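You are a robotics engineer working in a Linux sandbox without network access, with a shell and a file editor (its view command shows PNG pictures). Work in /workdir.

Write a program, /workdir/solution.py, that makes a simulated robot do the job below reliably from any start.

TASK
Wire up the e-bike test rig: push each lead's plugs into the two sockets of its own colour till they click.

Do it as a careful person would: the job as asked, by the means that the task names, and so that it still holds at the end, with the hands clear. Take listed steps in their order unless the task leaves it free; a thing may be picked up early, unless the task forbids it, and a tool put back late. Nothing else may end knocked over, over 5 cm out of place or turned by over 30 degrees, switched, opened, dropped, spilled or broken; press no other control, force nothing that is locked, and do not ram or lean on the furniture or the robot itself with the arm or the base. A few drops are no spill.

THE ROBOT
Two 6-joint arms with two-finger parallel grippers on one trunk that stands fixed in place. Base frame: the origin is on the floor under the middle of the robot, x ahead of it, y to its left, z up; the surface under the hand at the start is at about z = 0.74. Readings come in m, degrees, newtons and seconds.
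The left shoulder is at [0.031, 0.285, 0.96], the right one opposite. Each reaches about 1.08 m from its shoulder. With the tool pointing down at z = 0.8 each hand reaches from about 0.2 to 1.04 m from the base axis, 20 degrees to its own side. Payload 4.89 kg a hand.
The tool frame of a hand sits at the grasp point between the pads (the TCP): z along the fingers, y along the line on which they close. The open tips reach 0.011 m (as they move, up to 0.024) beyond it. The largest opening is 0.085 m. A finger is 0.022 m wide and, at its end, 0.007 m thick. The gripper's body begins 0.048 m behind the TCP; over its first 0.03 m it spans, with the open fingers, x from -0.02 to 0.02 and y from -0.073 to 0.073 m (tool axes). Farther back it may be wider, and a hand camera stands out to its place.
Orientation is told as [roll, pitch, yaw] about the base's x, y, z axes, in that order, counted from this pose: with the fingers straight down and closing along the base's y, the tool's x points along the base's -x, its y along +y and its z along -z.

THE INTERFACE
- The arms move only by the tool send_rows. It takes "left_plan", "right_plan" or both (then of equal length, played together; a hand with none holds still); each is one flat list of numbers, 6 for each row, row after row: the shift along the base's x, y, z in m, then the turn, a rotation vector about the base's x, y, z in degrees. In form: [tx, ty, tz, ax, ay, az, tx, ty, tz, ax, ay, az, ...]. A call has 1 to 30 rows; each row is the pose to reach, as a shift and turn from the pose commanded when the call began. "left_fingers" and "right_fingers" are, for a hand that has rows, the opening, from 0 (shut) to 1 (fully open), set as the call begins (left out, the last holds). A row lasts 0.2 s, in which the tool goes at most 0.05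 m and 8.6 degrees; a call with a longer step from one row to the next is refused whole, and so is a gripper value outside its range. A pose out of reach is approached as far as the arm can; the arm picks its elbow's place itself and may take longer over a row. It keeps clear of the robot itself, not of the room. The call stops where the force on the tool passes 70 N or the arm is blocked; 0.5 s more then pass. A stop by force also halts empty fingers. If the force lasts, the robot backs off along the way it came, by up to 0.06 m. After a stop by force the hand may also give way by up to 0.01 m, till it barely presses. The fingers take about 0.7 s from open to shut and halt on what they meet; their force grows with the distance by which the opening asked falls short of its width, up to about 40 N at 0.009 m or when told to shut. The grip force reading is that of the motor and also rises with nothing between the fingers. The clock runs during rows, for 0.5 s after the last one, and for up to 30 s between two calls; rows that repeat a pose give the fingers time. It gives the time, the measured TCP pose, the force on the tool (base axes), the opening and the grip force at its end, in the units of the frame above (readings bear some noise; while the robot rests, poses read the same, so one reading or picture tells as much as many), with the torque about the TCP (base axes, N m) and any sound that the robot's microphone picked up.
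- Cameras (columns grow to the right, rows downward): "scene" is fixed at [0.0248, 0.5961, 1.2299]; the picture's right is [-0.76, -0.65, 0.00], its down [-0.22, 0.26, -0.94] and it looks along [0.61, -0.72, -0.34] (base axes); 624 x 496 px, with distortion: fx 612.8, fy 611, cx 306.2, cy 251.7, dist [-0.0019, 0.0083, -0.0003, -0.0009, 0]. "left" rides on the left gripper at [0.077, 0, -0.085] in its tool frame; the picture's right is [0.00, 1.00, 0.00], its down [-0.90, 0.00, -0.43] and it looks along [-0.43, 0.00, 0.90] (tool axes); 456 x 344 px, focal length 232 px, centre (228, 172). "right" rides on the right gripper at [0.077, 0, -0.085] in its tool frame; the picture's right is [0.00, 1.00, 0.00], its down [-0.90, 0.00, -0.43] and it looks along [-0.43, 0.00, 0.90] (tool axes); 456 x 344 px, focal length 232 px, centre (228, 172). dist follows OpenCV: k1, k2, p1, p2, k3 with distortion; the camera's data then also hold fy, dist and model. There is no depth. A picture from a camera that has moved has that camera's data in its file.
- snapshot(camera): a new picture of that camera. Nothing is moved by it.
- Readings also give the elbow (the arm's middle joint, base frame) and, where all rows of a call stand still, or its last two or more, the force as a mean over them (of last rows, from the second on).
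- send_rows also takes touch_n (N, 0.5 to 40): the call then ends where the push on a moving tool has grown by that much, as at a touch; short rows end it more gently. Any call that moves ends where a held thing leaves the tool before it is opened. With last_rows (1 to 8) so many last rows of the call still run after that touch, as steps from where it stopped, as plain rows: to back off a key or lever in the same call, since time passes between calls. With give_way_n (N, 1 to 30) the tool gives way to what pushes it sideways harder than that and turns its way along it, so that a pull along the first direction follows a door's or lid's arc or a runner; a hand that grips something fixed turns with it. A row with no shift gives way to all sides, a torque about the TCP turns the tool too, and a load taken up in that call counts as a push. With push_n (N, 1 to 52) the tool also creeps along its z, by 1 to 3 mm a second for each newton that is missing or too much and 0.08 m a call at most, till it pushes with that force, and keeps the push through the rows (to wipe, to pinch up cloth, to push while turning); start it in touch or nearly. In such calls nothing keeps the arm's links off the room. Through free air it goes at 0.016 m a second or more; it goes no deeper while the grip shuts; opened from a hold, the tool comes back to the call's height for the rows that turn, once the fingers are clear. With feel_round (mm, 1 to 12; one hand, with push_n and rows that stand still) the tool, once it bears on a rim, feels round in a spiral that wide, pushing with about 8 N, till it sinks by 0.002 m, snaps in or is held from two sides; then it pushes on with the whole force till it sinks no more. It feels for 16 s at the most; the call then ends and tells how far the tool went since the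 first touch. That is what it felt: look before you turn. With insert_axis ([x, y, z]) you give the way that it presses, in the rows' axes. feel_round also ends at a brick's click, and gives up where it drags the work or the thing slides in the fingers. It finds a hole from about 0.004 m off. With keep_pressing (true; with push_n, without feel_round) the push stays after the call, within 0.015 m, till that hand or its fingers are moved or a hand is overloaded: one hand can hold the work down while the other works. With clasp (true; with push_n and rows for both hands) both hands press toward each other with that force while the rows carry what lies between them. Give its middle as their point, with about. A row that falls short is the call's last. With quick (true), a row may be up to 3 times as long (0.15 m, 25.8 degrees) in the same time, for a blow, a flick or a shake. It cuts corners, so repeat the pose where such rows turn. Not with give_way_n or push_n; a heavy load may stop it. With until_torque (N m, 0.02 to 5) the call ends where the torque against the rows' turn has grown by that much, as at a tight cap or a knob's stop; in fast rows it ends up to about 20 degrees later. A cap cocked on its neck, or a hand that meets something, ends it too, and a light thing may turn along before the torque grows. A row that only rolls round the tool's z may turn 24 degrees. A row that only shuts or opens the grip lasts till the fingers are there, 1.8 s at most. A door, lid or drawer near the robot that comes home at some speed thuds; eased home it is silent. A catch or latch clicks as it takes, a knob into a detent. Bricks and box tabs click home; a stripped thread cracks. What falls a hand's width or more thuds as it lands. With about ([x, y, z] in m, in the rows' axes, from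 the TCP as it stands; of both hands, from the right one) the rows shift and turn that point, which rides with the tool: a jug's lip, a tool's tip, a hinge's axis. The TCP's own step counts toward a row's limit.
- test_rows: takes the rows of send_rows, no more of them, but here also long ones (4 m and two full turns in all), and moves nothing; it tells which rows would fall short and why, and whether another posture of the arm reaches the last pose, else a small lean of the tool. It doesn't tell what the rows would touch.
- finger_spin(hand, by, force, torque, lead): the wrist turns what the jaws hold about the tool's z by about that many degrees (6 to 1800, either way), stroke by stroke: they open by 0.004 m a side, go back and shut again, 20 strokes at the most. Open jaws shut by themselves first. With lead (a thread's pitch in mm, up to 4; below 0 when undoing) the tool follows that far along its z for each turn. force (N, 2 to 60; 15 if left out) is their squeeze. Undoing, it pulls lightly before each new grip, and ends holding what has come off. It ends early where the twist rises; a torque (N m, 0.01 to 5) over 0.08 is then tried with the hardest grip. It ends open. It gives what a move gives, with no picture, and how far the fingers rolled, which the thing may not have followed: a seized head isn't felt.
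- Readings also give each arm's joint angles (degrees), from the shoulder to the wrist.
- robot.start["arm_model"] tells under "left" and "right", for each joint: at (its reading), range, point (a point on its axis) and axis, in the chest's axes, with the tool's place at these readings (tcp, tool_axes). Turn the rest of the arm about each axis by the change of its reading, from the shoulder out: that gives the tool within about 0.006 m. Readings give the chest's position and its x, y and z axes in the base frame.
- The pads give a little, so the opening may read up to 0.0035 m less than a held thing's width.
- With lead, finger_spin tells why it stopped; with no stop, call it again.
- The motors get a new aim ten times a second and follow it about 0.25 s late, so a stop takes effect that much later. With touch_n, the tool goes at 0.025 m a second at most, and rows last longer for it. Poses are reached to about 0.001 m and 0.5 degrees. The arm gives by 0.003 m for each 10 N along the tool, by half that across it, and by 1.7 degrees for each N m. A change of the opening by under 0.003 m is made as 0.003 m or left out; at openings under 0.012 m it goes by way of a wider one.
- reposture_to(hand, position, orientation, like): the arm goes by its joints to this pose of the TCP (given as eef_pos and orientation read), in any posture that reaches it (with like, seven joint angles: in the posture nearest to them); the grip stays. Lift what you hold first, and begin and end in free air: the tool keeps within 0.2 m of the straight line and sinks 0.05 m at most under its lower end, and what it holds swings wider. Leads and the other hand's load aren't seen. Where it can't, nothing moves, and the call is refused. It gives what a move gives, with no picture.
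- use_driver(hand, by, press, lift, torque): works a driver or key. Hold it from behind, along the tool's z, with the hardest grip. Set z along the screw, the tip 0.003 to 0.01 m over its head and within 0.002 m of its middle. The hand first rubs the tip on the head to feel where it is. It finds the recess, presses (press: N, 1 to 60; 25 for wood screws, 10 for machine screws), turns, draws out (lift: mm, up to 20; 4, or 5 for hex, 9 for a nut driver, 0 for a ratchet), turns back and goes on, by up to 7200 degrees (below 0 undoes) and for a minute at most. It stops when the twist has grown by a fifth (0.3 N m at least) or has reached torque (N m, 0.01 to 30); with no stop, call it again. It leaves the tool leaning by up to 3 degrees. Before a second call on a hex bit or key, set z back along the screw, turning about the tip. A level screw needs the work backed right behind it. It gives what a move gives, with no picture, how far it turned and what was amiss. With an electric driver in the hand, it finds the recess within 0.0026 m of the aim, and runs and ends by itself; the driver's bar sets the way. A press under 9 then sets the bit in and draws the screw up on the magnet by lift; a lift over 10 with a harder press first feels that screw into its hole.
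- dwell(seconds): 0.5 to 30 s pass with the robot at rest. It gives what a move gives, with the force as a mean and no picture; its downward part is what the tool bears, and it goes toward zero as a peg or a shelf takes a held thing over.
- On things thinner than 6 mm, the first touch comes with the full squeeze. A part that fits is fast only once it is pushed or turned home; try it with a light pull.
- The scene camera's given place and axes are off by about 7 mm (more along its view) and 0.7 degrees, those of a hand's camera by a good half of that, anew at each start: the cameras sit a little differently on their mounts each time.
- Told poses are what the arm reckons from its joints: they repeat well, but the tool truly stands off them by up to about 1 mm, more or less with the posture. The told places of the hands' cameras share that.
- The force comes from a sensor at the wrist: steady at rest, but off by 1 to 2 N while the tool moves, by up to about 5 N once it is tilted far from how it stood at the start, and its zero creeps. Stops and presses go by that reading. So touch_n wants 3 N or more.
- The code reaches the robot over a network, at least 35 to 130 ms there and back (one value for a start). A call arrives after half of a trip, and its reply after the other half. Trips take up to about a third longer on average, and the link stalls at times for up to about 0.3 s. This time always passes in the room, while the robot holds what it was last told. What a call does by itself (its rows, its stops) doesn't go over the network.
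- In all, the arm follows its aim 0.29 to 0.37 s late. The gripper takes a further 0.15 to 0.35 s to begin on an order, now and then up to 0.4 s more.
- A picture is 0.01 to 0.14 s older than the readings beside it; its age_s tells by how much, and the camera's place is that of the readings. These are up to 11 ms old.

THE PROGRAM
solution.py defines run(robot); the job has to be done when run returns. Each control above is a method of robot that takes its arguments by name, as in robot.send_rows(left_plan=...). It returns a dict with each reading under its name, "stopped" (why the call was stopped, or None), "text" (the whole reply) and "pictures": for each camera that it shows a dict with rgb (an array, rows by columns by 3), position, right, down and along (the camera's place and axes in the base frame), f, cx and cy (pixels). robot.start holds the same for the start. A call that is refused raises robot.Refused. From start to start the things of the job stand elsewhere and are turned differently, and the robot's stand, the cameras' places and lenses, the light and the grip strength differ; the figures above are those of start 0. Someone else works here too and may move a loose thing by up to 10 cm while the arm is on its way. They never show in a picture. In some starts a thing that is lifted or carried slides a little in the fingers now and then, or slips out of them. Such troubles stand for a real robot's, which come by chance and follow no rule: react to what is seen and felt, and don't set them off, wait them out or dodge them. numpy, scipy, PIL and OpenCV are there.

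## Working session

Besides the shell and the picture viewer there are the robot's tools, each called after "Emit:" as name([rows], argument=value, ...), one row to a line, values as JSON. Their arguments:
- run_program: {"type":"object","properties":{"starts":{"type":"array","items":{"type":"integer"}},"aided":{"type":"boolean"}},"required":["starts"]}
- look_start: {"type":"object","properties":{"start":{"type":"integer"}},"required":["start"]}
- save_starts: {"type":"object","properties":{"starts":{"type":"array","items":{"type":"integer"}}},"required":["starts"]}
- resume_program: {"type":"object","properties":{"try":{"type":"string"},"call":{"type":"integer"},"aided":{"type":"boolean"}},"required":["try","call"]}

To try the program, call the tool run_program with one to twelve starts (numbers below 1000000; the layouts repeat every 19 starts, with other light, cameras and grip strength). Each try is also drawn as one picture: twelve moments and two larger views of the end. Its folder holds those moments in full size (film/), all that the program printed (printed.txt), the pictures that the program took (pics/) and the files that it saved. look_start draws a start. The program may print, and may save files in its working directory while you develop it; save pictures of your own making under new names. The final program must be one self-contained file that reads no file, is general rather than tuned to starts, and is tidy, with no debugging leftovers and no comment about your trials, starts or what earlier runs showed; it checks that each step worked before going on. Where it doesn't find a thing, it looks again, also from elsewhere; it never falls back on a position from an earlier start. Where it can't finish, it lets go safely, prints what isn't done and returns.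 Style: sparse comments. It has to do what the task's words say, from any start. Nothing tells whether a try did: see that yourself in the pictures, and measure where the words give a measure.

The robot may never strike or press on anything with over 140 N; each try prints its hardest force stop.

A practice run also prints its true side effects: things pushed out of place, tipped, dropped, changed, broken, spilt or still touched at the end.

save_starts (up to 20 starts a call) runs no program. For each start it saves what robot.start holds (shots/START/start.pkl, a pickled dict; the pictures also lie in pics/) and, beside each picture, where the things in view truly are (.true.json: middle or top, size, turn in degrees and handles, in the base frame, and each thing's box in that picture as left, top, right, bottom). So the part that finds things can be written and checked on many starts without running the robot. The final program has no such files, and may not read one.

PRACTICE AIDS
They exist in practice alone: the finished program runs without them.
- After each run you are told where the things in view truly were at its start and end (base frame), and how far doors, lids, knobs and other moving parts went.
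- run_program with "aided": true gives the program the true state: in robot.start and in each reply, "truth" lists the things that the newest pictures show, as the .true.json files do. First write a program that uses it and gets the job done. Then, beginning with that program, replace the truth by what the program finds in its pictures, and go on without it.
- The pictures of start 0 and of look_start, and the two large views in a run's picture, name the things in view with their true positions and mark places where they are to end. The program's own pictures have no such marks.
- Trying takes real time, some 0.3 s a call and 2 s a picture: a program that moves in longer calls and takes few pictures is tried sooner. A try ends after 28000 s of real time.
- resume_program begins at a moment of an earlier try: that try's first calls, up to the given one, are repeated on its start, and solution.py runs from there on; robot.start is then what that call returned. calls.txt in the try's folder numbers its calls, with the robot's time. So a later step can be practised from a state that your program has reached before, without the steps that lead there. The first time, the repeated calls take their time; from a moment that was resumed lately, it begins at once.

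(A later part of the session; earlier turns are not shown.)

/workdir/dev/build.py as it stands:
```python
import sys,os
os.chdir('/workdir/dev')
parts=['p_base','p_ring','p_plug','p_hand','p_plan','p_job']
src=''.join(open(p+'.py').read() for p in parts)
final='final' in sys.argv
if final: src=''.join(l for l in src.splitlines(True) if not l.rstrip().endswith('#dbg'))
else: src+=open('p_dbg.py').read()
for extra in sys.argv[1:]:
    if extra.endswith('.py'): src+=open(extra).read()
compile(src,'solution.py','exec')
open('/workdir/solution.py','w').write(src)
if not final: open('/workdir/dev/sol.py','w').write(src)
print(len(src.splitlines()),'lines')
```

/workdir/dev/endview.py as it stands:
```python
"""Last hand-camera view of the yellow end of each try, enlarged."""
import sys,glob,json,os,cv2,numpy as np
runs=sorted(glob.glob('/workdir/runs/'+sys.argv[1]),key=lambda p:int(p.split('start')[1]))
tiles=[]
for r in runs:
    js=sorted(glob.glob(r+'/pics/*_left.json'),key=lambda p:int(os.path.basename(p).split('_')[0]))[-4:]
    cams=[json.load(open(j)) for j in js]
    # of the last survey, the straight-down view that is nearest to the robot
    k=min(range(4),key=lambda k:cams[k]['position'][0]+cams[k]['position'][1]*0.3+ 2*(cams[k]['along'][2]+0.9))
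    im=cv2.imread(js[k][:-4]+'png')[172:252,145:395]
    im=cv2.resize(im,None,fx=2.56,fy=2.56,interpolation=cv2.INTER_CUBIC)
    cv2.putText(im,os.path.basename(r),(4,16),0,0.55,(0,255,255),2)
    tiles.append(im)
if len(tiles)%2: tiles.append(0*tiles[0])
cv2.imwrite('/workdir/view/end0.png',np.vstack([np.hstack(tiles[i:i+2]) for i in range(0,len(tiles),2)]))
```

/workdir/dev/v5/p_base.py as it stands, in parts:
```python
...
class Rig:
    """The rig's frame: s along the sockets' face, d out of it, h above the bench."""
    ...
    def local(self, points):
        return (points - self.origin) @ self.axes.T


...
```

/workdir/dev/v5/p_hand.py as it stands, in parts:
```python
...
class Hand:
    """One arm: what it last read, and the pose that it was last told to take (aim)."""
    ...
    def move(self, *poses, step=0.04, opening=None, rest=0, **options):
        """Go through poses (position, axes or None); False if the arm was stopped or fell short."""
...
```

```bash
cd /workdir/dev; python endview.py '028_start*'; ls ../runs/028_start239/pics/*.png | wc -l; ls ../runs/028_start239/pics/*.png | xargs -n1 basename | tr '\n' ' '; echo; ls ../runs/028_start212/pics/*.png | xargs -n1 basename | tr '\n' ' '; echo; cat p_dbg.py
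```

```text
129
000_left.png 000_right.png 000_scene.png 002_scene.png 004_left.png 007_left.png 009_left.png 011_left.png 014_left.png 016_left.png 018_left.png 021_left.png 023_left.png 025_left.png 028_left.png 030_left.png 032_left.png 035_left.png 037_left.png 040_left.png 047_left.png 062_left.png 064_left.png 066_left.png 069_left.png 072_left.png 074_left.png 076_left.png 079_left.png 081_left.png 084_left.png 090_left.png 105_left.png 107_left.png 109_left.png 112_left.png 114_left.png 116_left.png 119_left.png 121_left.png 123_left.png 126_left.png 132_left.png 145_left.png 147_left.png 149_left.png 152_left.png 154_left.png 156_left.png 159_left.png 161_left.png 163_left.png 165_left.png 172_left.png 182_left.png 184_left.png 186_left.png 188_left.png 190_left.png 193_left.png 195_left.png 197_left.png 199_left.png 201_left.png 209_left.png 218_left.png 221_left.png 223_left.png 225_left.png 227_left.png 229_left.png 231_left.png 233_left.png 235_left.png 238_left.png 247_left.png 258_left.png 260_left.png 263_left.png 265_left.png 267_left.png 269_left.png 271_left.png 273_left.png 275_left.png 278_left.png 283_left.png 295_left.png 297_left.png 299_left.png 301_left.png 304_left.png 306_left.png 308_left.png 310_left.png 312_left.png 314_left.png 320_left.png 332_left.png 334_left.png 336_left.png 338_left.png 341_left.png 343_left.png 345_left.png 347_left.png 349_left.png 351_left.png 357_left.png 367_left.png 369_left.png 371_left.png 373_left.png 375_left.png 378_left.png 380_left.png 382_left.png 384_left.png 386_left.png 396_left.png 416_left.png 418_left.png 420_left.png 422_left.png 424_left.png 426_left.png 428_left.png 430_left.png 432_left.png 
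000_left.png 000_right.png 000_scene.png 002_scene.png 004_left.png 007_left.png 009_left.png 011_left.png 014_left.png 016_left.png 018_left.png 021_left.png 023_left.png 025_left.png 028_left.png 035_left.png 046_left.png 048_left.png 051_left.png 053_left.png 056_left.png 063_left.png 095_left.png 097_left.png 099_left.png 102_left.png 104_left.png 111_left.png 121_left.png 123_left.png 125_left.png 127_left.png 130_left.png 137_left.png 194_left.png 196_left.png 198_left.png 201_left.png 203_left.png 211_left.png 224_left.png 226_left.png 228_left.png 230_left.png 232_left.png 238_left.png 252_left.png 254_left.png 256_left.png 258_left.png 260_left.png 269_left.png 282_left.png 284_left.png 286_left.png 288_left.png 291_left.png 296_left.png 310_left.png 312_left.png 314_left.png 316_left.png 318_left.png 324_left.png 337_left.png 339_left.png 341_left.png 343_left.png 345_left.png 352_left.png 362_left.png 364_left.png 366_left.png 368_left.png 370_left.png 381_left.png 383_left.png 385_left.png 387_left.png 390_left.png 399_left.png 411_left.png 413_left.png 415_left.png 417_left.png 419_left.png 428_left.png 435_left.png 437_left.png 439_left.png 441_left.png 443_left.png 450_left.png 463_left.png 465_left.png 467_left.png 469_left.png 


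import pickle, time, io, traceback, builtins
TRACE = io.StringIO()


def print(*a, **k):
    builtins.print(*a, file=TRACE)


LOG = dict(log=[], scenes=[])
STATE = dict(reply=None, calls=0, t0=time.time(), truth={})
np.set_printoptions(suppress=True, precision=3, linewidth=200)


def note_reply(reply):
    STATE["reply"] = reply
    if reply.get("stopped") or "out of reach" in reply.get("text", ""):
        text = str(reply.get("stopped") or "out of reach")
        print("   !! t%.0f %s F %s" % (reply["time"], "touch" if "as much as was asked" in text else text[:150], reply["left_ft_force"]))
    heard = str(reply.get("heard") or "")
    if heard and heard != "snap":
        print("   !! t%.0f heard: %s" % (reply["time"], heard))


def note(job, text):
    print("   " + text)


def note_rig(job):
    LOG.update(rig=(job.rig.origin.copy(), job.rig.yaw), mount=job.mount.copy(), places=job.places)
    print("rig", job.rig.origin, round(np.degrees(job.rig.yaw), 1), "mount", job.mount * 1e3)


def note_look(job, tag, look):
    hand = job.hand
    picture = dict(look.view.picture)
    LOG["log"].append(dict(tag=tag, pic=picture, p=hand.position, R=hand.axes, w=hand.width, tips=hand.fingertips(),
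                           truth=STATE.get("snap_truth"), t=hand.reply["time"], call=STATE["calls"], seated=dict(job.filled), mount=job.mount.copy(), origin=job.rig.origin.copy()))


def describe(job, plug):
    s, d, h = job.rig.local(plug.centre) * 1e3
    text = "%s(%.0f,%.0f,%.0f %.0f/%.0f %.2f)" % (plug.colour[:3], s, d, h, np.degrees(wrap(plug.heading - job.rig.inward)), np.degrees(plug.pitch), plug.score)
    return text


def truth_near(colour, point):
    things = [t for t in STATE.get("snap_truth") or [] if t["name"] == colour + " plug"]
    return min(things, key=lambda t: np.linalg.norm(np.array(t["centre"]) - point), default=None)


def note_scene(job, scene):
    lost = set(job.filled) - set(scene.seated)
    missing = [c for c in scene.plugs if len(scene.plugs[c]) < len(scene.vacant[c])]
    print("#%d call %d t%.0f real %.0f seated %d%s%s" % (len(LOG["log"]) - len(scene.looks), STATE["calls"], job.hand.reply["time"], time.time() - STATE["t0"], len(scene.seated),
          " LOST %s" % lost if lost else "", " MISSING %s" % missing if missing else ""))


def note_plug(job, text, plug):
    true = truth_near(plug.colour, plug.centre)
    off = " err %s" % (job.rig.axes @ (plug.centre - true["centre"]) * 1e3).round(1) if true else ""
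    print("   %s %s%s" % (describe(job, plug), text, off))


def grip_text(rig, grip):
    return grip and "at %s r%.0f face %.0f%s lean %d open %.0f low %.1f entry %s exit %s cost %.1f" % (
        (rig.local(grip.point) * 1e3).round(), grip.radius * 1e3, np.degrees(wrap(grip.heading - rig.inward)), " SKEW%.0f" % np.degrees(grip.skew) if grip.skew else "", grip.lean, grip.opening * 1e3,
        (grip.point[2] + grip.radius + 0.002 - grip.over - rig.bench) * 1e3,
        None if grip.entry is None else (grip.level @ grip.entry * 1e3).round()[:2], (grip.level @ grip.exit * 1e3).round()[:2], grip.cost)


def note_grip(job, text, grip):
    print("   %s grip" % text, grip_text(job.rig, grip))


def note_held(job, tag, colour, held, look, text):
    hand = job.hand
    note_look(job, tag, look)
    LOG["log"][-1].update(held=held, colour=colour)
    true = truth_near(colour, hand.position)
    if true:
        text += " true %s tilt %s" % (((true["centre"] - hand.position) @ hand.axes * 1e3).round(1), true.get("tilt"))
    print("   %s held %s %s" % (tag, (held * 1e3).round(1), text))


class Counted:
    def __init__(self, robot):
        self._robot, self.start = robot, robot.start
        self.Refused = robot.Refused

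    def __getattr__(self, name):
        def call(**k):
            STATE["calls"] += 1
            reply = getattr(self._robot, name)(**k)
            if name == "snapshot":
                STATE["snap_truth"] = reply.get("truth")
            return reply
        return call


_run = run


def run(robot):
    try:
        _run(Counted(robot))
    except Exception:
        print(traceback.format_exc())
    finally:
        open("trace.txt", "w").write(TRACE.getvalue())
        builtins.print("\n".join(TRACE.getvalue().splitlines()[-2:]))
        pickle.dump(LOG, open("log.pkl", "wb"))
```

View /workdir/runs/028_start239/film.png

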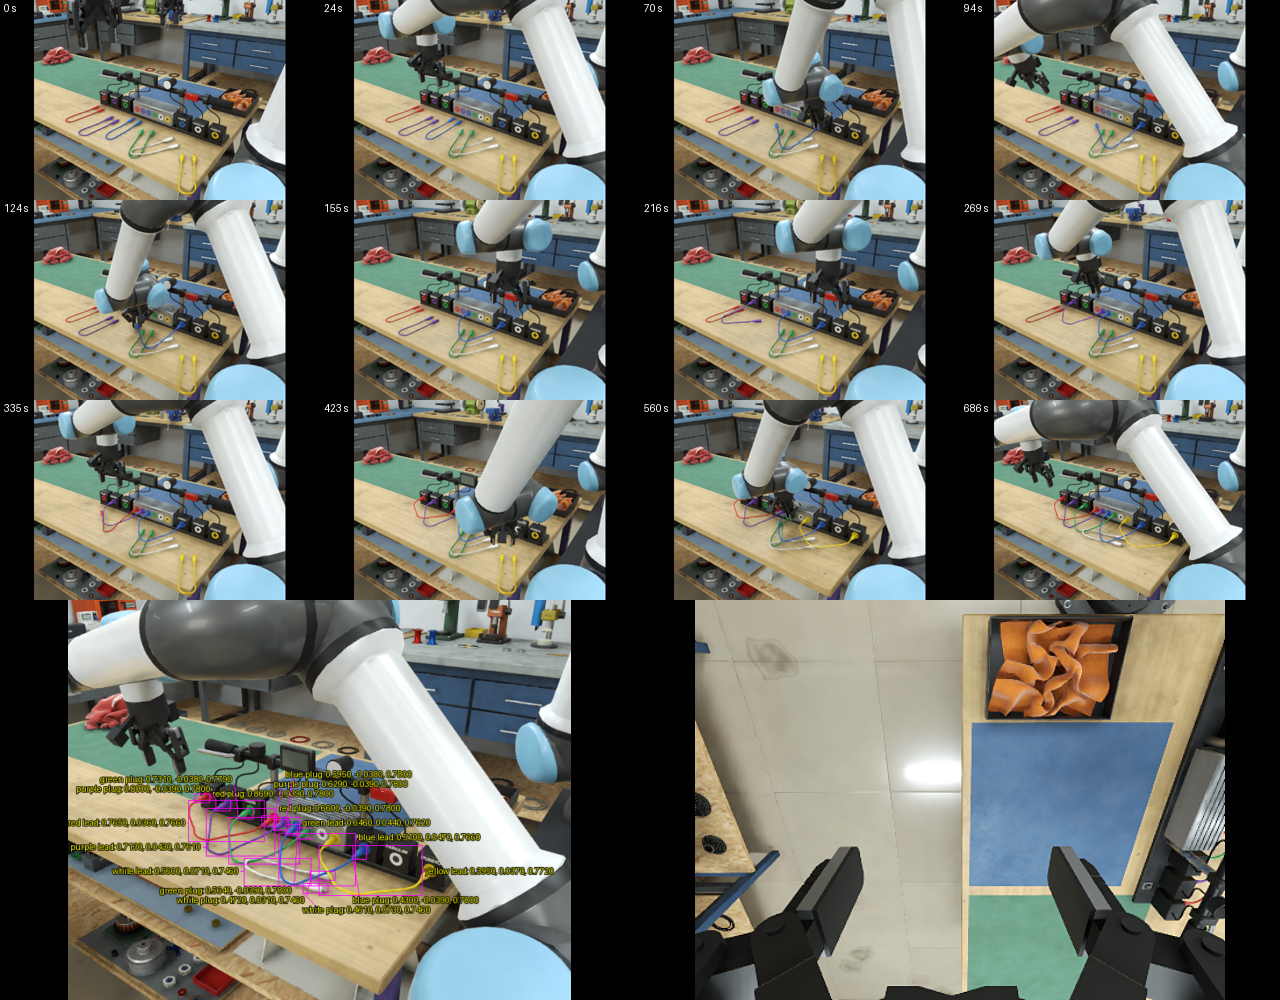

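View /workdir/view/end0.png

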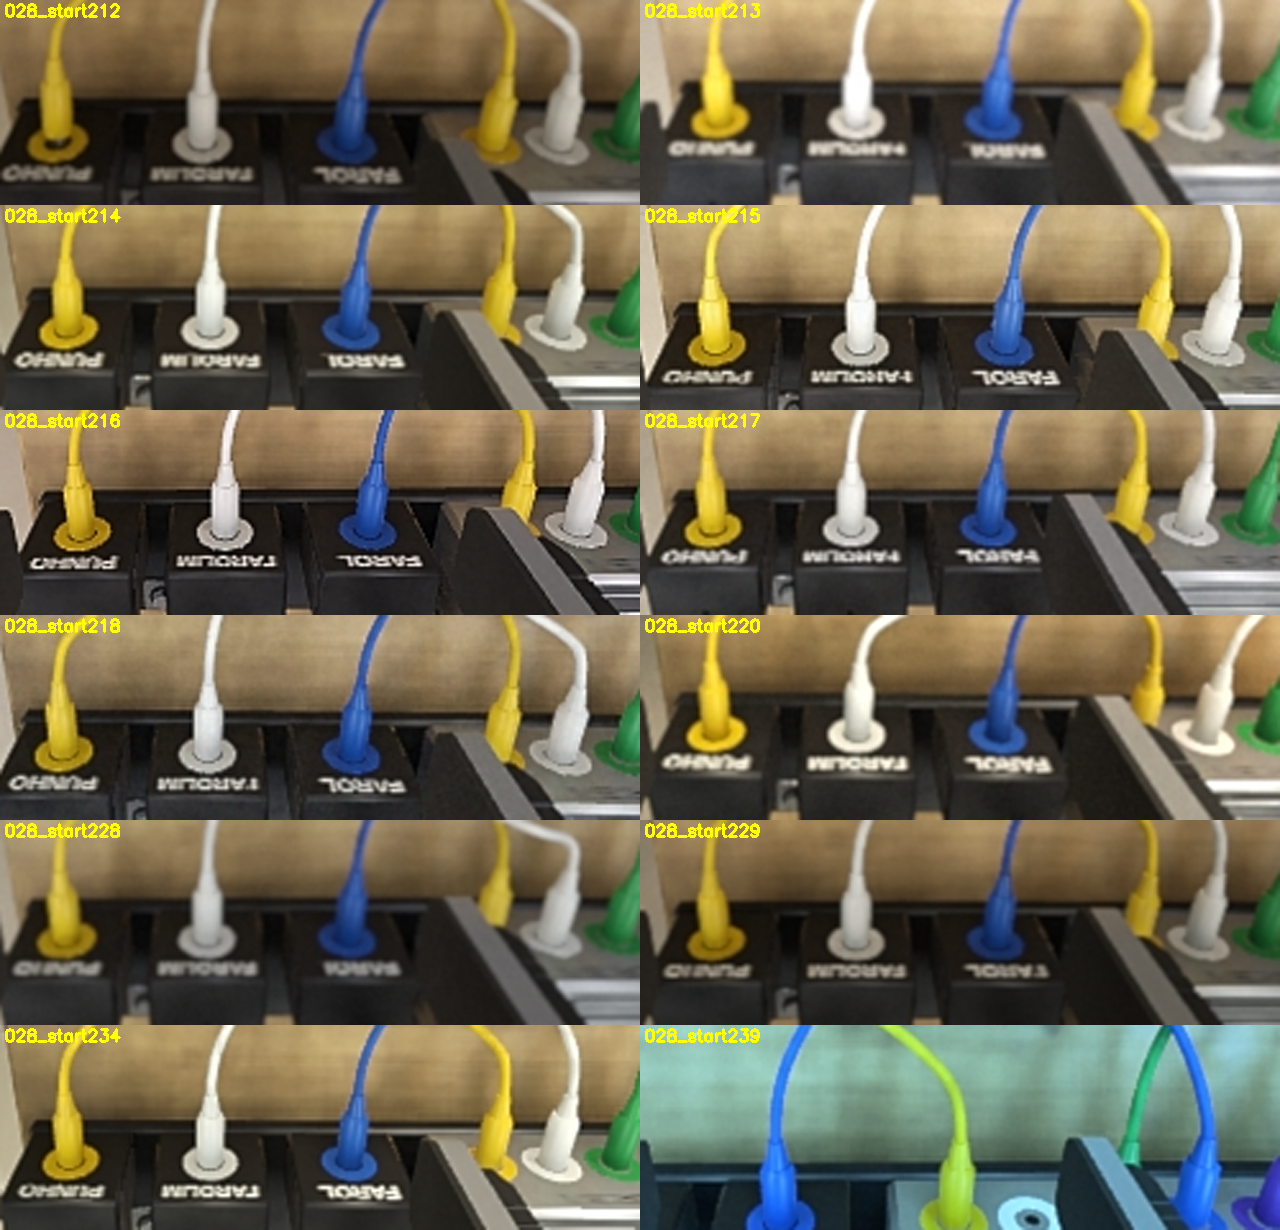

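```bash
cd /workdir/runs; python - <<'E'
import cv2,numpy as np
def m(run,ids,name,cols=3):
    t=[]
    for i in ids:
        im=cv2.imread(f'{run}/pics/{i:03d}_left.png'); cv2.putText(im,str(i),(4,16),0,0.55,(0,255,255),2); t.append(im)
    while len(t)%cols: t.append(0*t[0])
    cv2.imwrite('/workdir/view/'+name,np.vstack([np.hstack(t[i:i+cols]) for i in range(0,len(t),cols)]))
m('028_start239',[0,4,7,18,21,23,25,28,426],'a.png')
m('028_start212',[28,35,46,56,63,95,104,111,121,130,137,194],'b.png')
E
awk '{printf "%s:%s:%s ", $1,$2,substr($4,1,2)}' 028_start212/calls.txt | cut -c1-3200
```

```text
1:3.1:se 2:3.2:sn 3:6.5:se 4:6.6:sn 5:10.5:se 6:10.6:sn 7:12.7:se 8:12.7:sn 9:14.9:se 10:14.9:sn 11:17.1:se 12:17.1:sn 13:19.2:se 14:19.3:sn 15:21.6:se 16:21.6:sn 17:23.3:se 18:23.4:sn 19:25.7:se 20:25.8:sn 21:27.7:se 22:27.8:sn 23:34.0:se 24:34.0:sn 25:35.5:se 26:39.3:se 27:41.2:se 28:52.6:se 29:52.6:sn 30:53.8:se 31:55.9:se 32:57.0:se 33:58.3:se 34:59.4:se 35:61.2:se 36:66.1:se 37:68.0:se 38:68.1:sn 39:69.8:se 40:69.9:sn 41:72.2:se 42:72.3:sn 43:74.2:se 44:74.3:sn 45:80.7:se 46:80.7:sn 47:82.3:se 48:86.0:se 49:87.9:se 50:94.5:se 51:94.5:sn 52:95.7:se 53:96.8:se 54:97.9:se 55:99.0:se 56:101.1:se 57:102.2:se 58:103.6:se 59:104.8:se 60:106.1:se 61:107.5:se 62:109.6:se 63:115.2:se 64:116.7:se 65:120.4:se 66:122.3:se 67:123.5:se 68:124.6:se 69:125.9:se 70:127.0:se 71:128.2:se 72:129.5:se 73:130.8:se 74:132.5:se 75:138.1:se 76:140.4:se 77:140.4:sn 78:142.4:se 79:142.4:sn 80:144.8:se 81:144.8:sn 82:146.6:se 83:146.6:sn 84:154.1:se 85:154.1:sn 86:155.7:se 87:159.4:se 88:161.5:se 89:173.4:se 90:173.4:sn 91:174.6:se 92:176.8:se 93:177.9:se 94:179.2:se 95:180.3:se 96:182.5:se 97:187.4:se 98:189.3:se 99:189.4:sn 100:191.3:se 101:191.4:sn 102:193.7:se 103:193.8:sn 104:195.5:se 105:195.6:sn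 106:202.4:se 107:202.5:sn 108:204.0:se 109:205.2:se 110:208.9:se 111:210.8:se 112:218.5:se 113:218.5:sn 114:219.7:se 115:220.8:se 116:221.9:se 117:223.0:se 118:225.2:se 119:226.5:se 120:227.8:se 121:228.9:se 122:230.1:se 123:232.2:se 124:237.7:se 125:239.2:se 126:243.0:se 127:245.1:se 128:246.4:se 129:247.7:se 130:248.9:se 131:250.2:se 132:251.5:se 133:252.8:se 134:254.2:se 135:256.1:se 136:261.6:se 137:263.1:se 138:266.9:se 139:269.0:se 140:270.3:se 141:271.6:se 142:272.8:se 143:274.1:se 144:275.4:se 145:276.8:se 146:277.9:se 147:279.2:se 148:280.9:se 149:286.4:se 150:288.0:se 151:291.7:se 152:293.6:se 153:295.0:se 154:296.3:se 155:297.4:se 156:298.7:se 157:300.1:se 158:301.4:se 159:302.5:se 160:303.8:se 161:305.6:se 162:311.1:se 163:312.6:se 164:312.6:sn 165:314.6:se 166:314.6:sn 167:316.9:se 168:317.1:sn 169:318.8:se 170:318.8:sn 171:325.1:se 172:325.1:sn 173:326.7:se 174:327.8:se 175:328.9:se 176:332.6:se 177:334.6:se 178:340.2:se 179:340.3:sn 180:341.4:se 181:342.6:se 182:343.7:se 183:344.8:se 184:346.9:se 185:348.1:se 186:349.4:se 187:350.5:se 188:352.5:se 189:357.4:se 190:359.6:se 191:359.6:sn 192:361.7:se 193:361.8:sn 194:364.1:se 195:364.2:sn 196:365.9:se 197:365.9:sn 198:372.2:se 199:372.2:sn 200:373.8:se 201:377.5:se 202:379.4:se 203:388.5:se 204:388.6:sn 205:389.7:se 206:390.9:se 207:392.0:se 208:393.1:se 209:395.2:se 210:396.4:se 211:397.7:se 212:398.8:se 213:400.1:se 214:401.7:se 215:406.6:se 216:408.7:se 217:408.8:sn 218:410.7:se 219:410.8:sn 220:413.1:se 221:413.2:sn 222:414.9:se 223:415.0:sn 224:419.2:se 225:419.3:sn 226:420.9:se 227:422.0:se 228:423.1:se 229:424.2:se 230:427.9:se 231:430.1:se 232:440.9:se 233:441.0:sn 234:442.1:se 235:443.2:se 236:444.4:se 237:445.5:se 238:447.6:se 239:448.8:se 240:450.1:se 241:451.2:se 242:453.4:se 243:458.3:se 244:460.6:se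 245:460.7:sn 246:462.4:se 247:462.5:sn 248:464.8:se 249:464.8:sn 250:466.8:se 251:466.8:sn 252:472.6:se 253:472.7:sn 254:474.2:se 255:477.9:se 256:479.9:se 257:488.1:se 258:488.1:sn 259:489.3:se 
```

View /workdir/view/a.png

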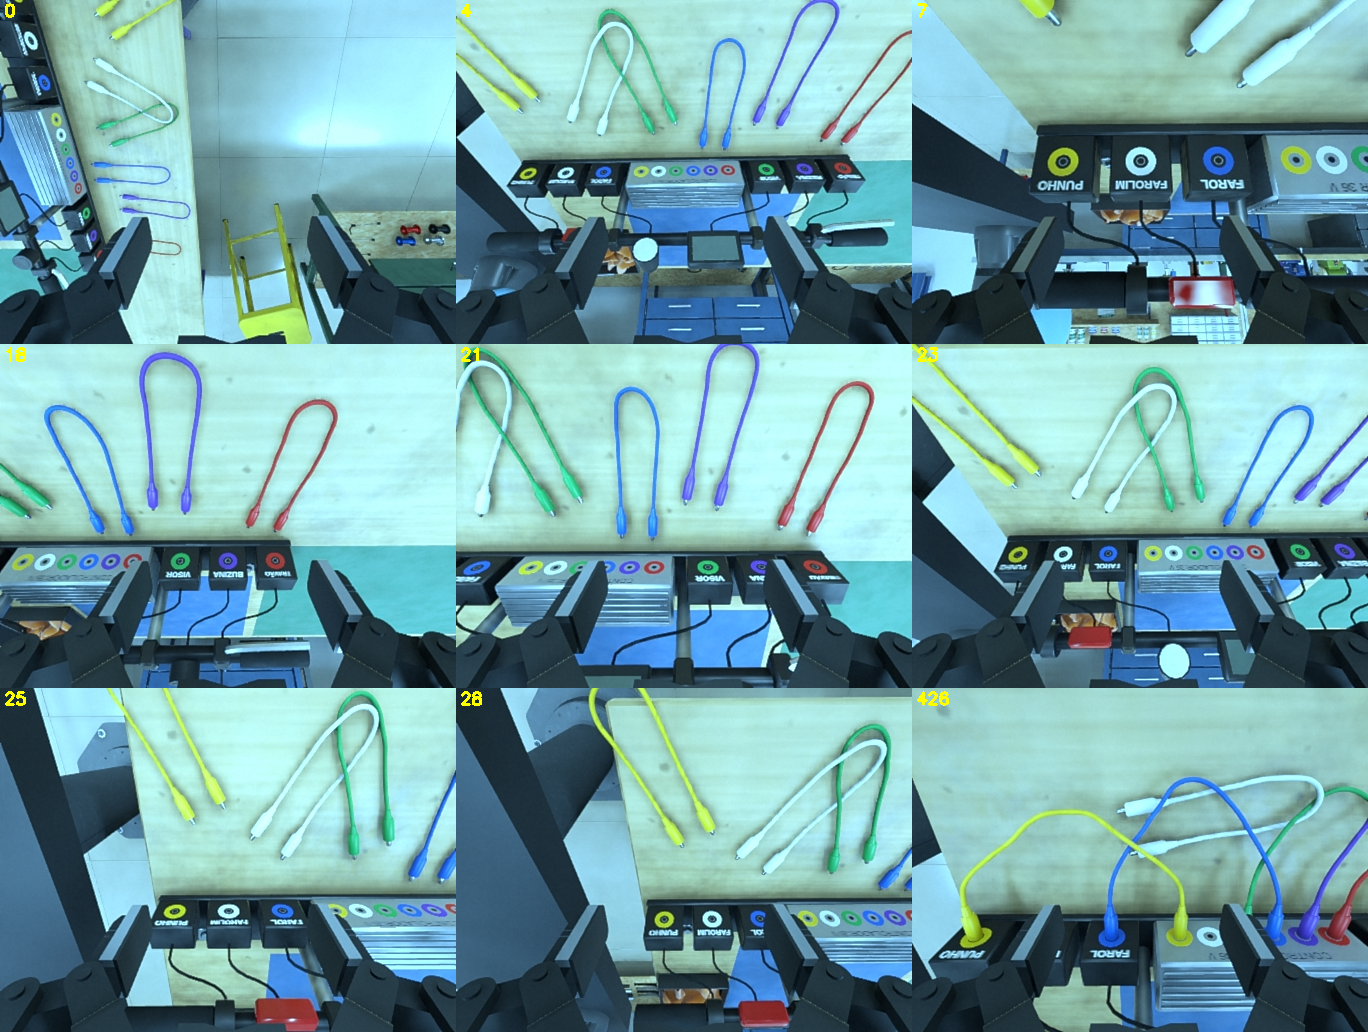

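View /workdir/view/b.png

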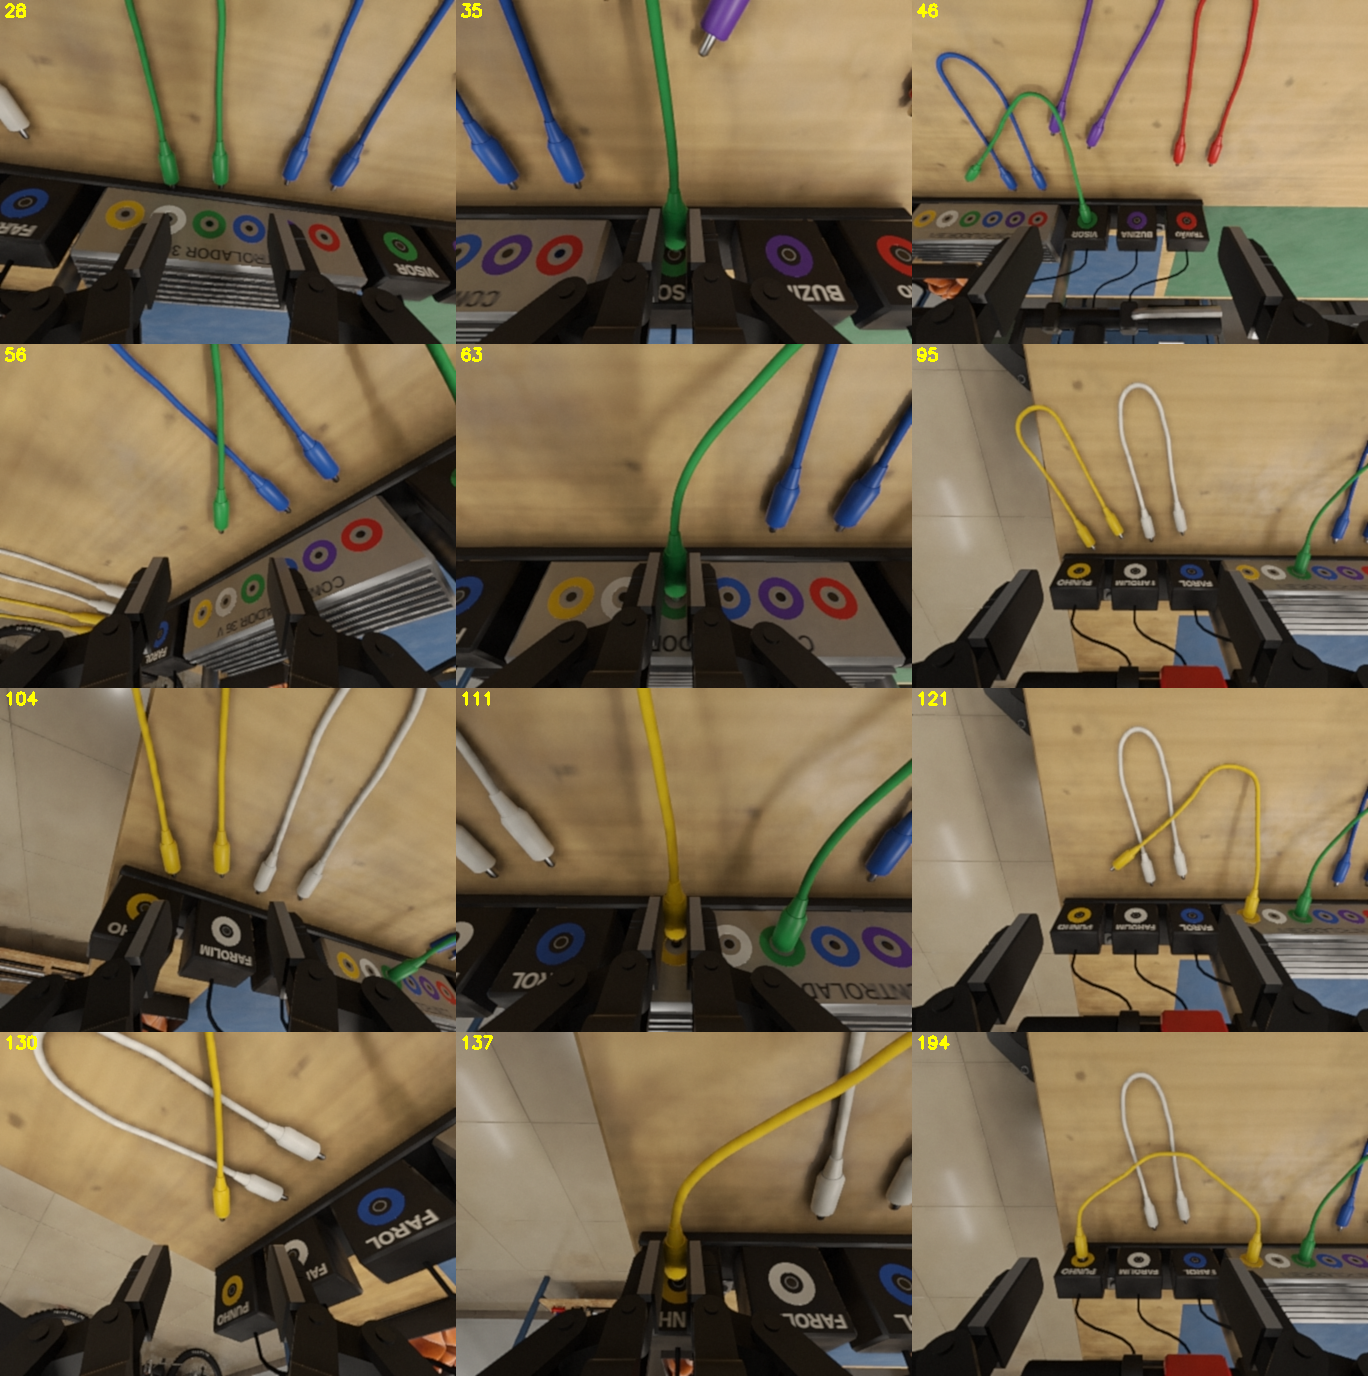

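```bash
cd /workdir/dev; cp ../solution.py v5/final_solution.py; python build.py; ls ../shots | tr '\n' ' '; head -30 e5.py; grep -l -i "shoulder\|relief" e*.py x*.py inj*.py
```

```text
1556 lines
0 1 10 11 12 13 14 15 16 17 18 2 3 4 5 6 7 8 9 import pickle
LEAN=15
def truth_in_tool(hand,colour):
    out=[]
    for t in hand.reply.get('truth') or []:
        if t['name']==colour+' plug':
            l=hand.axes.T@(np.array(t['centre'])-hand.position)
            if np.linalg.norm(l)<0.04: out.append(((l*1e3).round(1).tolist(),t['tilt']))
    return out
def run(robot):
    np.set_printoptions(suppress=True,precision=4)
    hand=Hand(robot,'left'); other=Hand(robot,'right'); log=[]
    other.move((np.array([0.42,-0.60,1.20]),None))
    sc,rig=search_rig(View(robot.start['pictures']['scene']))
    mount=np.zeros(6)
    def camgo(s,d,h,lean,turn=0,**k):
        R=tool_axes(rig.inward+np.radians(turn),lean); hand.move((rig.at(s,d,h)-R@CAMERA_ON_TOOL,R),rest=1,**k); return hand.picture()
    def look(tag,pic=None):
        pic=pic or hand.picture(); v=View(pic,mount)
        log.append(dict(tag=tag,pic=pic,p=hand.position,R=hand.axes,w=hand.width,truth=hand.reply.get('truth')))
        return Look(v,rig,v.project(hand.position+hand.axes@[0.011,0,0.024])[1]-1)
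    pics=[camgo(0,0.30,0.34,20)]
    sc,rig=search_rig(View(pics[0]))
    pics+=[camgo(*a) for a in [(-0.22,0.19,0.12,45),(-0.10,0.16,0.12,45,35),(0,0.15,0.17,20),(0.10,0.16,0.12,45,-35),(0.22,0.19,0.12,45)]]
    rig,mount,places=calibrate(pics,rig)
    last={}
    for c in COLOURS: last[c]=0.25-0.1*COLOURS.index(c)
    try:
      for colour in ['purple','blue','white','green','red','yellow']:
        free=list(SOCKETS[colour])
```

Emit:
run_program(starts=[212])

```text
start 212: the program ran to its end; ended at 672 s after 337 calls; force stops 0; side effects: none; picture: runs/029_start212/film.png
truly, at the start (base frame, m): red lead middle [0.764, 0.398, 0.743]; red plug middle [0.846, 0.346, 0.746], turned -135.0 degrees; red plug middle [0.816, 0.316, 0.746], turned -135.0 degrees; purple lead middle [0.681, 0.349, 0.743]; purple plug middle [0.73, 0.265, 0.746], turned -162.0 degrees; purple plug middle [0.69, 0.253, 0.746], turned -162.0 degrees; green lead middle [0.574, 0.103, 0.743]; green plug middle [0.664, 0.067, 0.746], turned -124.0 degrees; green plug middle [0.64, 0.032, 0.746], turned -124.0 degrees; blue lead middle [0.64, 0.199, 0.743]; blue plug middle [0.723, 0.149, 0.746], turned -134.0 degrees; blue plug middle [0.694, 0.119, 0.746], turned -134.0 degrees; white lead middle [0.448, 0.008, 0.743]; white plug middle [0.54, -0.022, 0.746], turned -121.0 degrees; white plug middle [0.519, -0.059, 0.746], turned -121.0 degrees; yellow lead middle [0.389, -0.076, 0.743]
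truly, at the end (base frame, m): red lead middle [0.762, 0.249, 0.772]; red plug middle [0.89, 0.27, 0.78], turned -135.0 degrees; red plug middle [0.742, 0.121, 0.78], turned -135.0 degrees; purple lead middle [0.72, 0.219, 0.768]; purple plug middle [0.84, 0.22, 0.78], turned -134.0 degrees; purple plug middle [0.719, 0.099, 0.78], turned -136.0 degrees; green lead middle [0.673, 0.171, 0.764]; green plug middle [0.791, 0.171, 0.78], turned -135.0 degrees; green plug middle [0.674, 0.053, 0.78], turned -136.0 degrees; blue lead middle [0.578, 0.078, 0.769]; blue plug middle [0.696, 0.076, 0.779], turned -135.0 degrees; blue plug middle [0.579, -0.041, 0.78], turned -135.0 degrees; white lead middle [0.529, 0.019, 0.764]; white plug middle [0.651, 0.03, 0.78], turned -134.0 degrees; white plug middle [0.529, -0.091, 0.78], turned -135.0 degrees; yellow lead middle [0.505, -0.009, 0.769]
#78 call 337 t671 real 1522 seated 12
All twelve plugs have clicked home.
```

Emit:
save_starts(starts=[239,1000,1001,1002,1003,1004,1005,1006,1007,1008,1009,1010,1011,1012,1013,1014,1015,1016,1017,1018])

```text
shots/239: start.pkl, pics/000_scene.true.json, pics/000_right.true.json, pics/000_left.true.json
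shots/1000: start.pkl, pics/000_scene.true.json, pics/000_right.true.json, pics/000_left.true.json
shots/1001: start.pkl, pics/000_scene.true.json, pics/000_right.true.json, pics/000_left.true.json
shots/1002: start.pkl, pics/000_scene.true.json, pics/000_right.true.json, pics/000_left.true.json
shots/1003: start.pkl, pics/000_scene.true.json, pics/000_right.true.json, pics/000_left.true.json
shots/1004: start.pkl, pics/000_scene.true.json, pics/000_right.true.json, pics/000_left.true.json
shots/1005: start.pkl, pics/000_scene.true.json, pics/000_right.true.json, pics/000_left.true.json
shots/1006: start.pkl, pics/000_scene.true.json, pics/000_right.true.json, pics/000_left.true.json
shots/1007: start.pkl, pics/000_scene.true.json, pics/000_right.true.json, pics/000_left.true.json
shots/1008: start.pkl, pics/000_scene.true.json, pics/000_right.true.json, pics/000_left.true.json
shots/1009: start.pkl, pics/000_scene.true.json, pics/000_right.true.json, pics/000_left.true.json
shots/1010: start.pkl, pics/000_scene.true.json, pics/000_right.true.json, pics/000_left.true.json
shots/1011: start.pkl, pics/000_scene.true.json, pics/000_right.true.json, pics/000_left.true.json
shots/1012: start.pkl, pics/000_scene.true.json, pics/000_right.true.json, pics/000_left.true.json
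shots/1013: start.pkl, pics/000_scene.true.json, pics/000_right.true.json, pics/000_left.true.json
shots/1014: start.pkl, pics/000_scene.true.json, pics/000_right.true.json, pics/000_left.true.json
shots/1015: start.pkl, pics/000_scene.true.json, pics/000_right.true.json, pics/000_left.true.json
shots/1016: start.pkl, pics/000_scene.true.json, pics/000_right.true.json, pics/000_left.true.json
shots/1017: start.pkl, pics/000_scene.true.json, pics/000_right.true.json, pics/000_left.true.json
shots/1018: start.pkl, pics/000_scene.true.json, pics/000_right.true.json, pics/000_left.true.json
```

```bash
cd /workdir/dev; grep -v "body\|^#" ../runs/029_start212/trace.txt | cut -c1-200; python - <<'E'
import cv2,numpy as np
t=[]
for r in ['028_start212','029_start212']:
    t.append(np.hstack([cv2.imread(f'/workdir/runs/{r}/pics/{n}.png') for n in ('000_left','004_left')]))
t.append(np.hstack([cv2.imread('/workdir/runs/028_start239/pics/000_left.png'),cv2.imread('/workdir/shots/239/pics/000_left.png')]))
cv2.imwrite('/workdir/view/a.png',np.vstack(t))
t=[]
for s in [239]+list(range(1000,1019)):
    for side in ('left','right'):
        im=cv2.resize(cv2.imread(f'/workdir/shots/{s}/pics/000_{side}.png'),(200,150),interpolation=cv2.INTER_AREA); cv2.putText(im,str(s)+side[0],(2,12),0,0.4,(0,0,255),1); t.append(im)
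cv2.imwrite('/workdir/view/b.png',np.vstack([np.hstack(t[i:i+8]) for i in range(0,40,8)]))
E
```

```text
rig [0.697 0.056 0.74 ] 45.1 mount [ 5.906 -3.907  8.164  6.146 -3.763 -7.303]
   gre(-13,33,7 11/0 0.90) to 150 [r15 r16 p12 p12 b13 b19 g16 g9 w17 w18 y10 y9]
   short 0.7 width 12.7
   pre held [ 0.2 -0.  21.1] aside 1.8 up 1 nose 0.0
   push | 19.1 15N  | 15.2 12N snap | 15.1 20N 
   gre(5,63,8 -44/-6 0.90) to -16 [r13 r14 p20 p13 b11 b14 g1 w12 w12 y9 y8]
   short 0.1 width 12.7
   pre held [-0.6  0.  19.8] aside 0.5 up -1 nose 1.0
   push | 20.7 17N  | 17.0 16N snap | 16.6 24N 
   yel(-249,50,7 26/0 0.91) to -80 [r14 r15 p12 p15 b16 b17 w13 w13 y10 y9]
   short -1.0 width 12.5
   pre held [-0.8 -0.  19.7] aside 0.0 up 0 nose -1.0
   push | 19.8 18N  | 15.7 16N snap | 15.5 24N 
   yel(-233,63,9 -47/-5 0.92) to -290 [r14 r15 p12 p15 b17 b17 w11 w11 y2]
   short -0.1 width 12.7
   pre held [-1.2 -0.  19.2] aside 0.5 up 2 nose 1.0
   push | 22.5 23N 
   !! t220 stopped in row 2 (left hand): it sank and bears again, or is held from two sides; the commanded pose is now the measured one F [-0.3, 2.5, -1.2]
   feel [ 0.614 22.047  0.529]  [-2.0, -18.6, -41.3]: e tool's z of: [170.0, -170.0] the left tool went since the first touch: [-0.0001, -0.0018, 0.0008] chest position: [0.0, 0.0, 0.9601] chest axes:
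   push | 22.1 13N  | 19.9 16N snap | 18.5 20N 
   whi(-205,47,8 14/0 0.99) to -220 [r14 r15 p11 p14 b16 b16 w8 w9]
   short -0.5 width 12.5
   pre held [-1.  -0.  18.7] aside -0.5 up -1 nose -0.5
   push | 17.8 9N snap | 16.9 18N 
   whi(-152,41,8 21/0 0.98) to -48 [r14 r15 p12 p14 b17 b17 w1]
   short 0.1 width 12.7
   pre held [-0.7  0.  19.9] aside 0.2 up -1 nose 0.0
   push | 20.2 18N  | 16.7 16N snap | 15.9 21N 
   pur(137,146,6 -27/-1 0.97) to 48 [r14 r15 p11 p14 b13 b13]
   short 0.3 width 12.7
   pre held [-0.7  0.  20.9] aside 0.0 up 0 nose 1.0
   push | 20.0 16N  | 15.8 13N snap | 15.7 22N 
   pur(176,92,6 55/0 0.93) to 220 [r14 r15 p3 b18 b15]
   short 0.1 width 12.7
   pre held [ 0.4  0.  21.3] aside -0.2 up 1 nose 1.5
   push | 19.7 14N  | 18.2 21N  | 14.7 16N snap | 14.5 24N 
   red(271,101,6 0/0 0.94) to 80 [r13 r18 b16 b20]
   short 0.2 width 12.5
   pre held [-0.1 -0.  21.6] aside 0.0 up 0 nose 0.5
   push | 18.6 10N  | 16.0 13N snap | 15.9 20N 
   red(239,104,6 65/0 0.94) to 290 [r5 b17 b26]
   short -0.2 width 12.7
   pre held [-0.6 -0.  21.7] aside 0.0 up 1 nose 1.0
   push | 18.8 11N  | 16.2 11N snap | 14.8 13N 
   blu(45,47,7 1/0 0.98) to -150 [b17 b27]
   shift to [-27. 106.] turn -25 lift 31 grip at [ 40. 162.   2.] r2 face 4 lean 0 open 17 low 0.6 entry None exit [-70. -50.] cost 5.9
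   short 0.2 width 3.5
   blu(-12,102,6 -16/0 0.96) to -150 [b7 b12]
   short -0.1 width 12.5
   pre held [-0.6 -0.  21. ] aside 0.0 up 1 nose 1.0
   push | 17.4 9N snap | 16.4 16N 
   blu(7,98,6 62/-1 0.95) to 16 [b-3]
   short -0.2 width 13.5
   pre held [-3.2  0.  23.9] aside -0.5 up -1 nose 2.0
   push | 19.7 18N  | 16.7 17N  | 15.2 22N snap | 13.6 26N 
All twelve plugs have clicked home.
```

View /workdir/view/b.png

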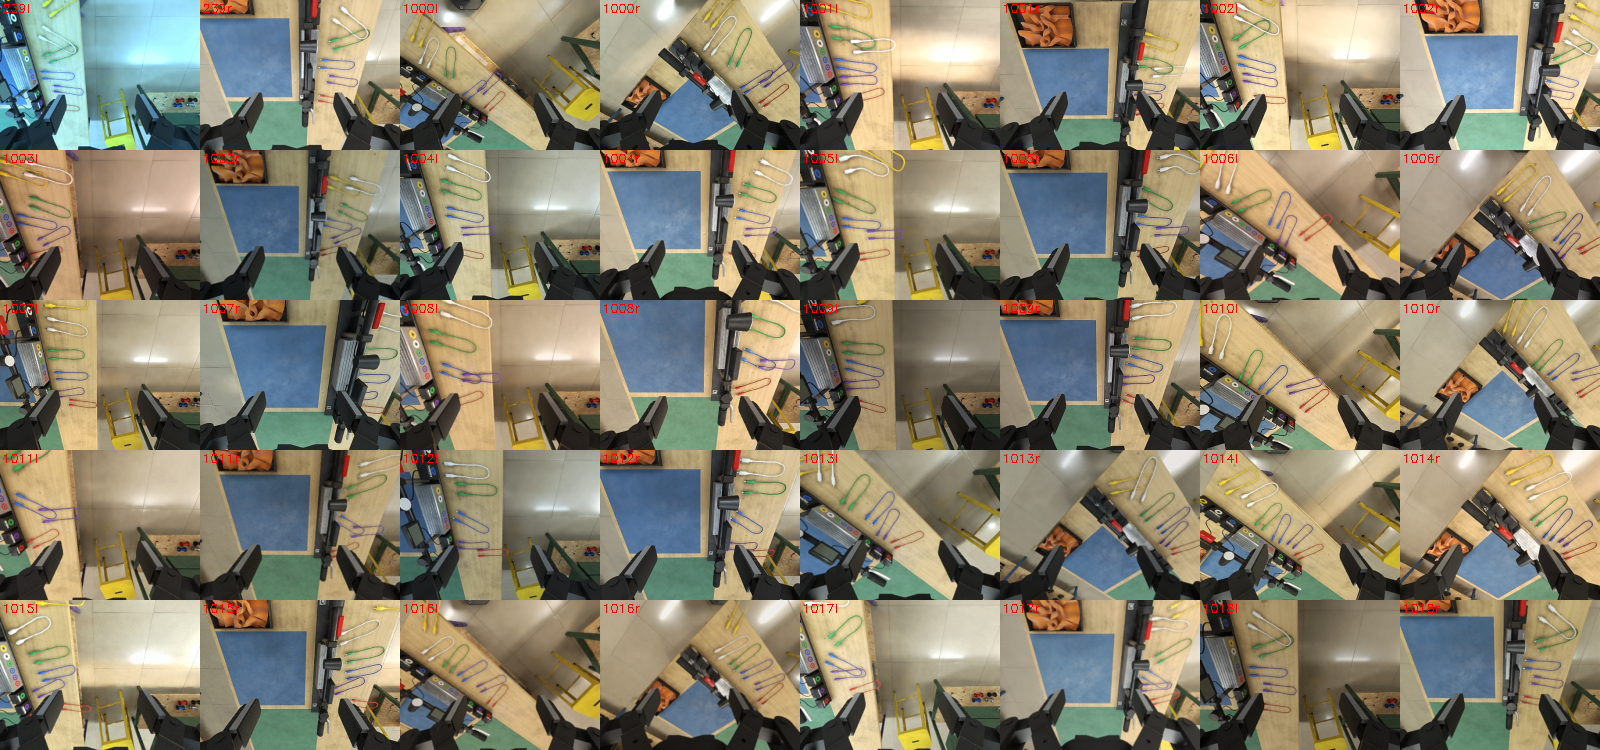

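```bash
cd /workdir/dev; cat > x2.py <<'E'


def run(robot):
    P = builtins.print
    hand = Hand(robot, "left")
    rig = Rig(0.697, 0.056, np.radians(45.0))
    out = rig.axes[1]
    def show(tag):
        r = hand.reply
        P(tag, "pos", (rig.local(hand.position) * 1e3).round(1), "F", (rig.axes @ hand.force).round(1), "T", (rig.axes @ np.array(r["left_wrist_torque"])).round(2), "w %.1f" % (hand.width * 1e3), r["left_finger_force"], r["left_orientation"], hand.heard)
    def truth(tag):
        r = robot.snapshot(camera="left")
        for t in r.get("truth") or []:
            if t["name"] == "yellow plug":
                P("   ", tag, (rig.local(np.array(t["centre"])) * 1e3).round(1), {k: v for k, v in t.items() if k not in ("name", "box", "centre", "size")})
    show("start"); truth("start")
    p0 = hand.position
    for k in range(1, 8):
        hand.move((p0 - 0.003 * k * out, None), step=0.003, rest=1)
        show("push%d" % k); truth("")
        if "snap" in hand.heard or hand.force @ out > 46: break
    hand.move((hand.position - 0.0007 * out, None), step=0.004); show("back")
    hand.move(opening=0.02, rest=3); show("open"); truth("open")
E
grep -n "reply" p_hand.py; python build.py x2.py
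```

```text
64:    def read(self, reply):
65:        self.reply = reply  #dbg
66:        angles = reply[self.side + "_orientation"]
68:        self.position = np.array(reply[self.side + "_eef_pos"])
69:        self.force = np.array(reply[self.side + "_ft_force"])
70:        self.width = reply[self.side + "_grip_width"]
71:        self.heard = str(reply.get("heard") or "")
72:        self.halted = bool(reply.get("stopped")) or "out of reach" in reply.get("text", "")
73:        note_reply(reply)  #dbg
1579 lines
```

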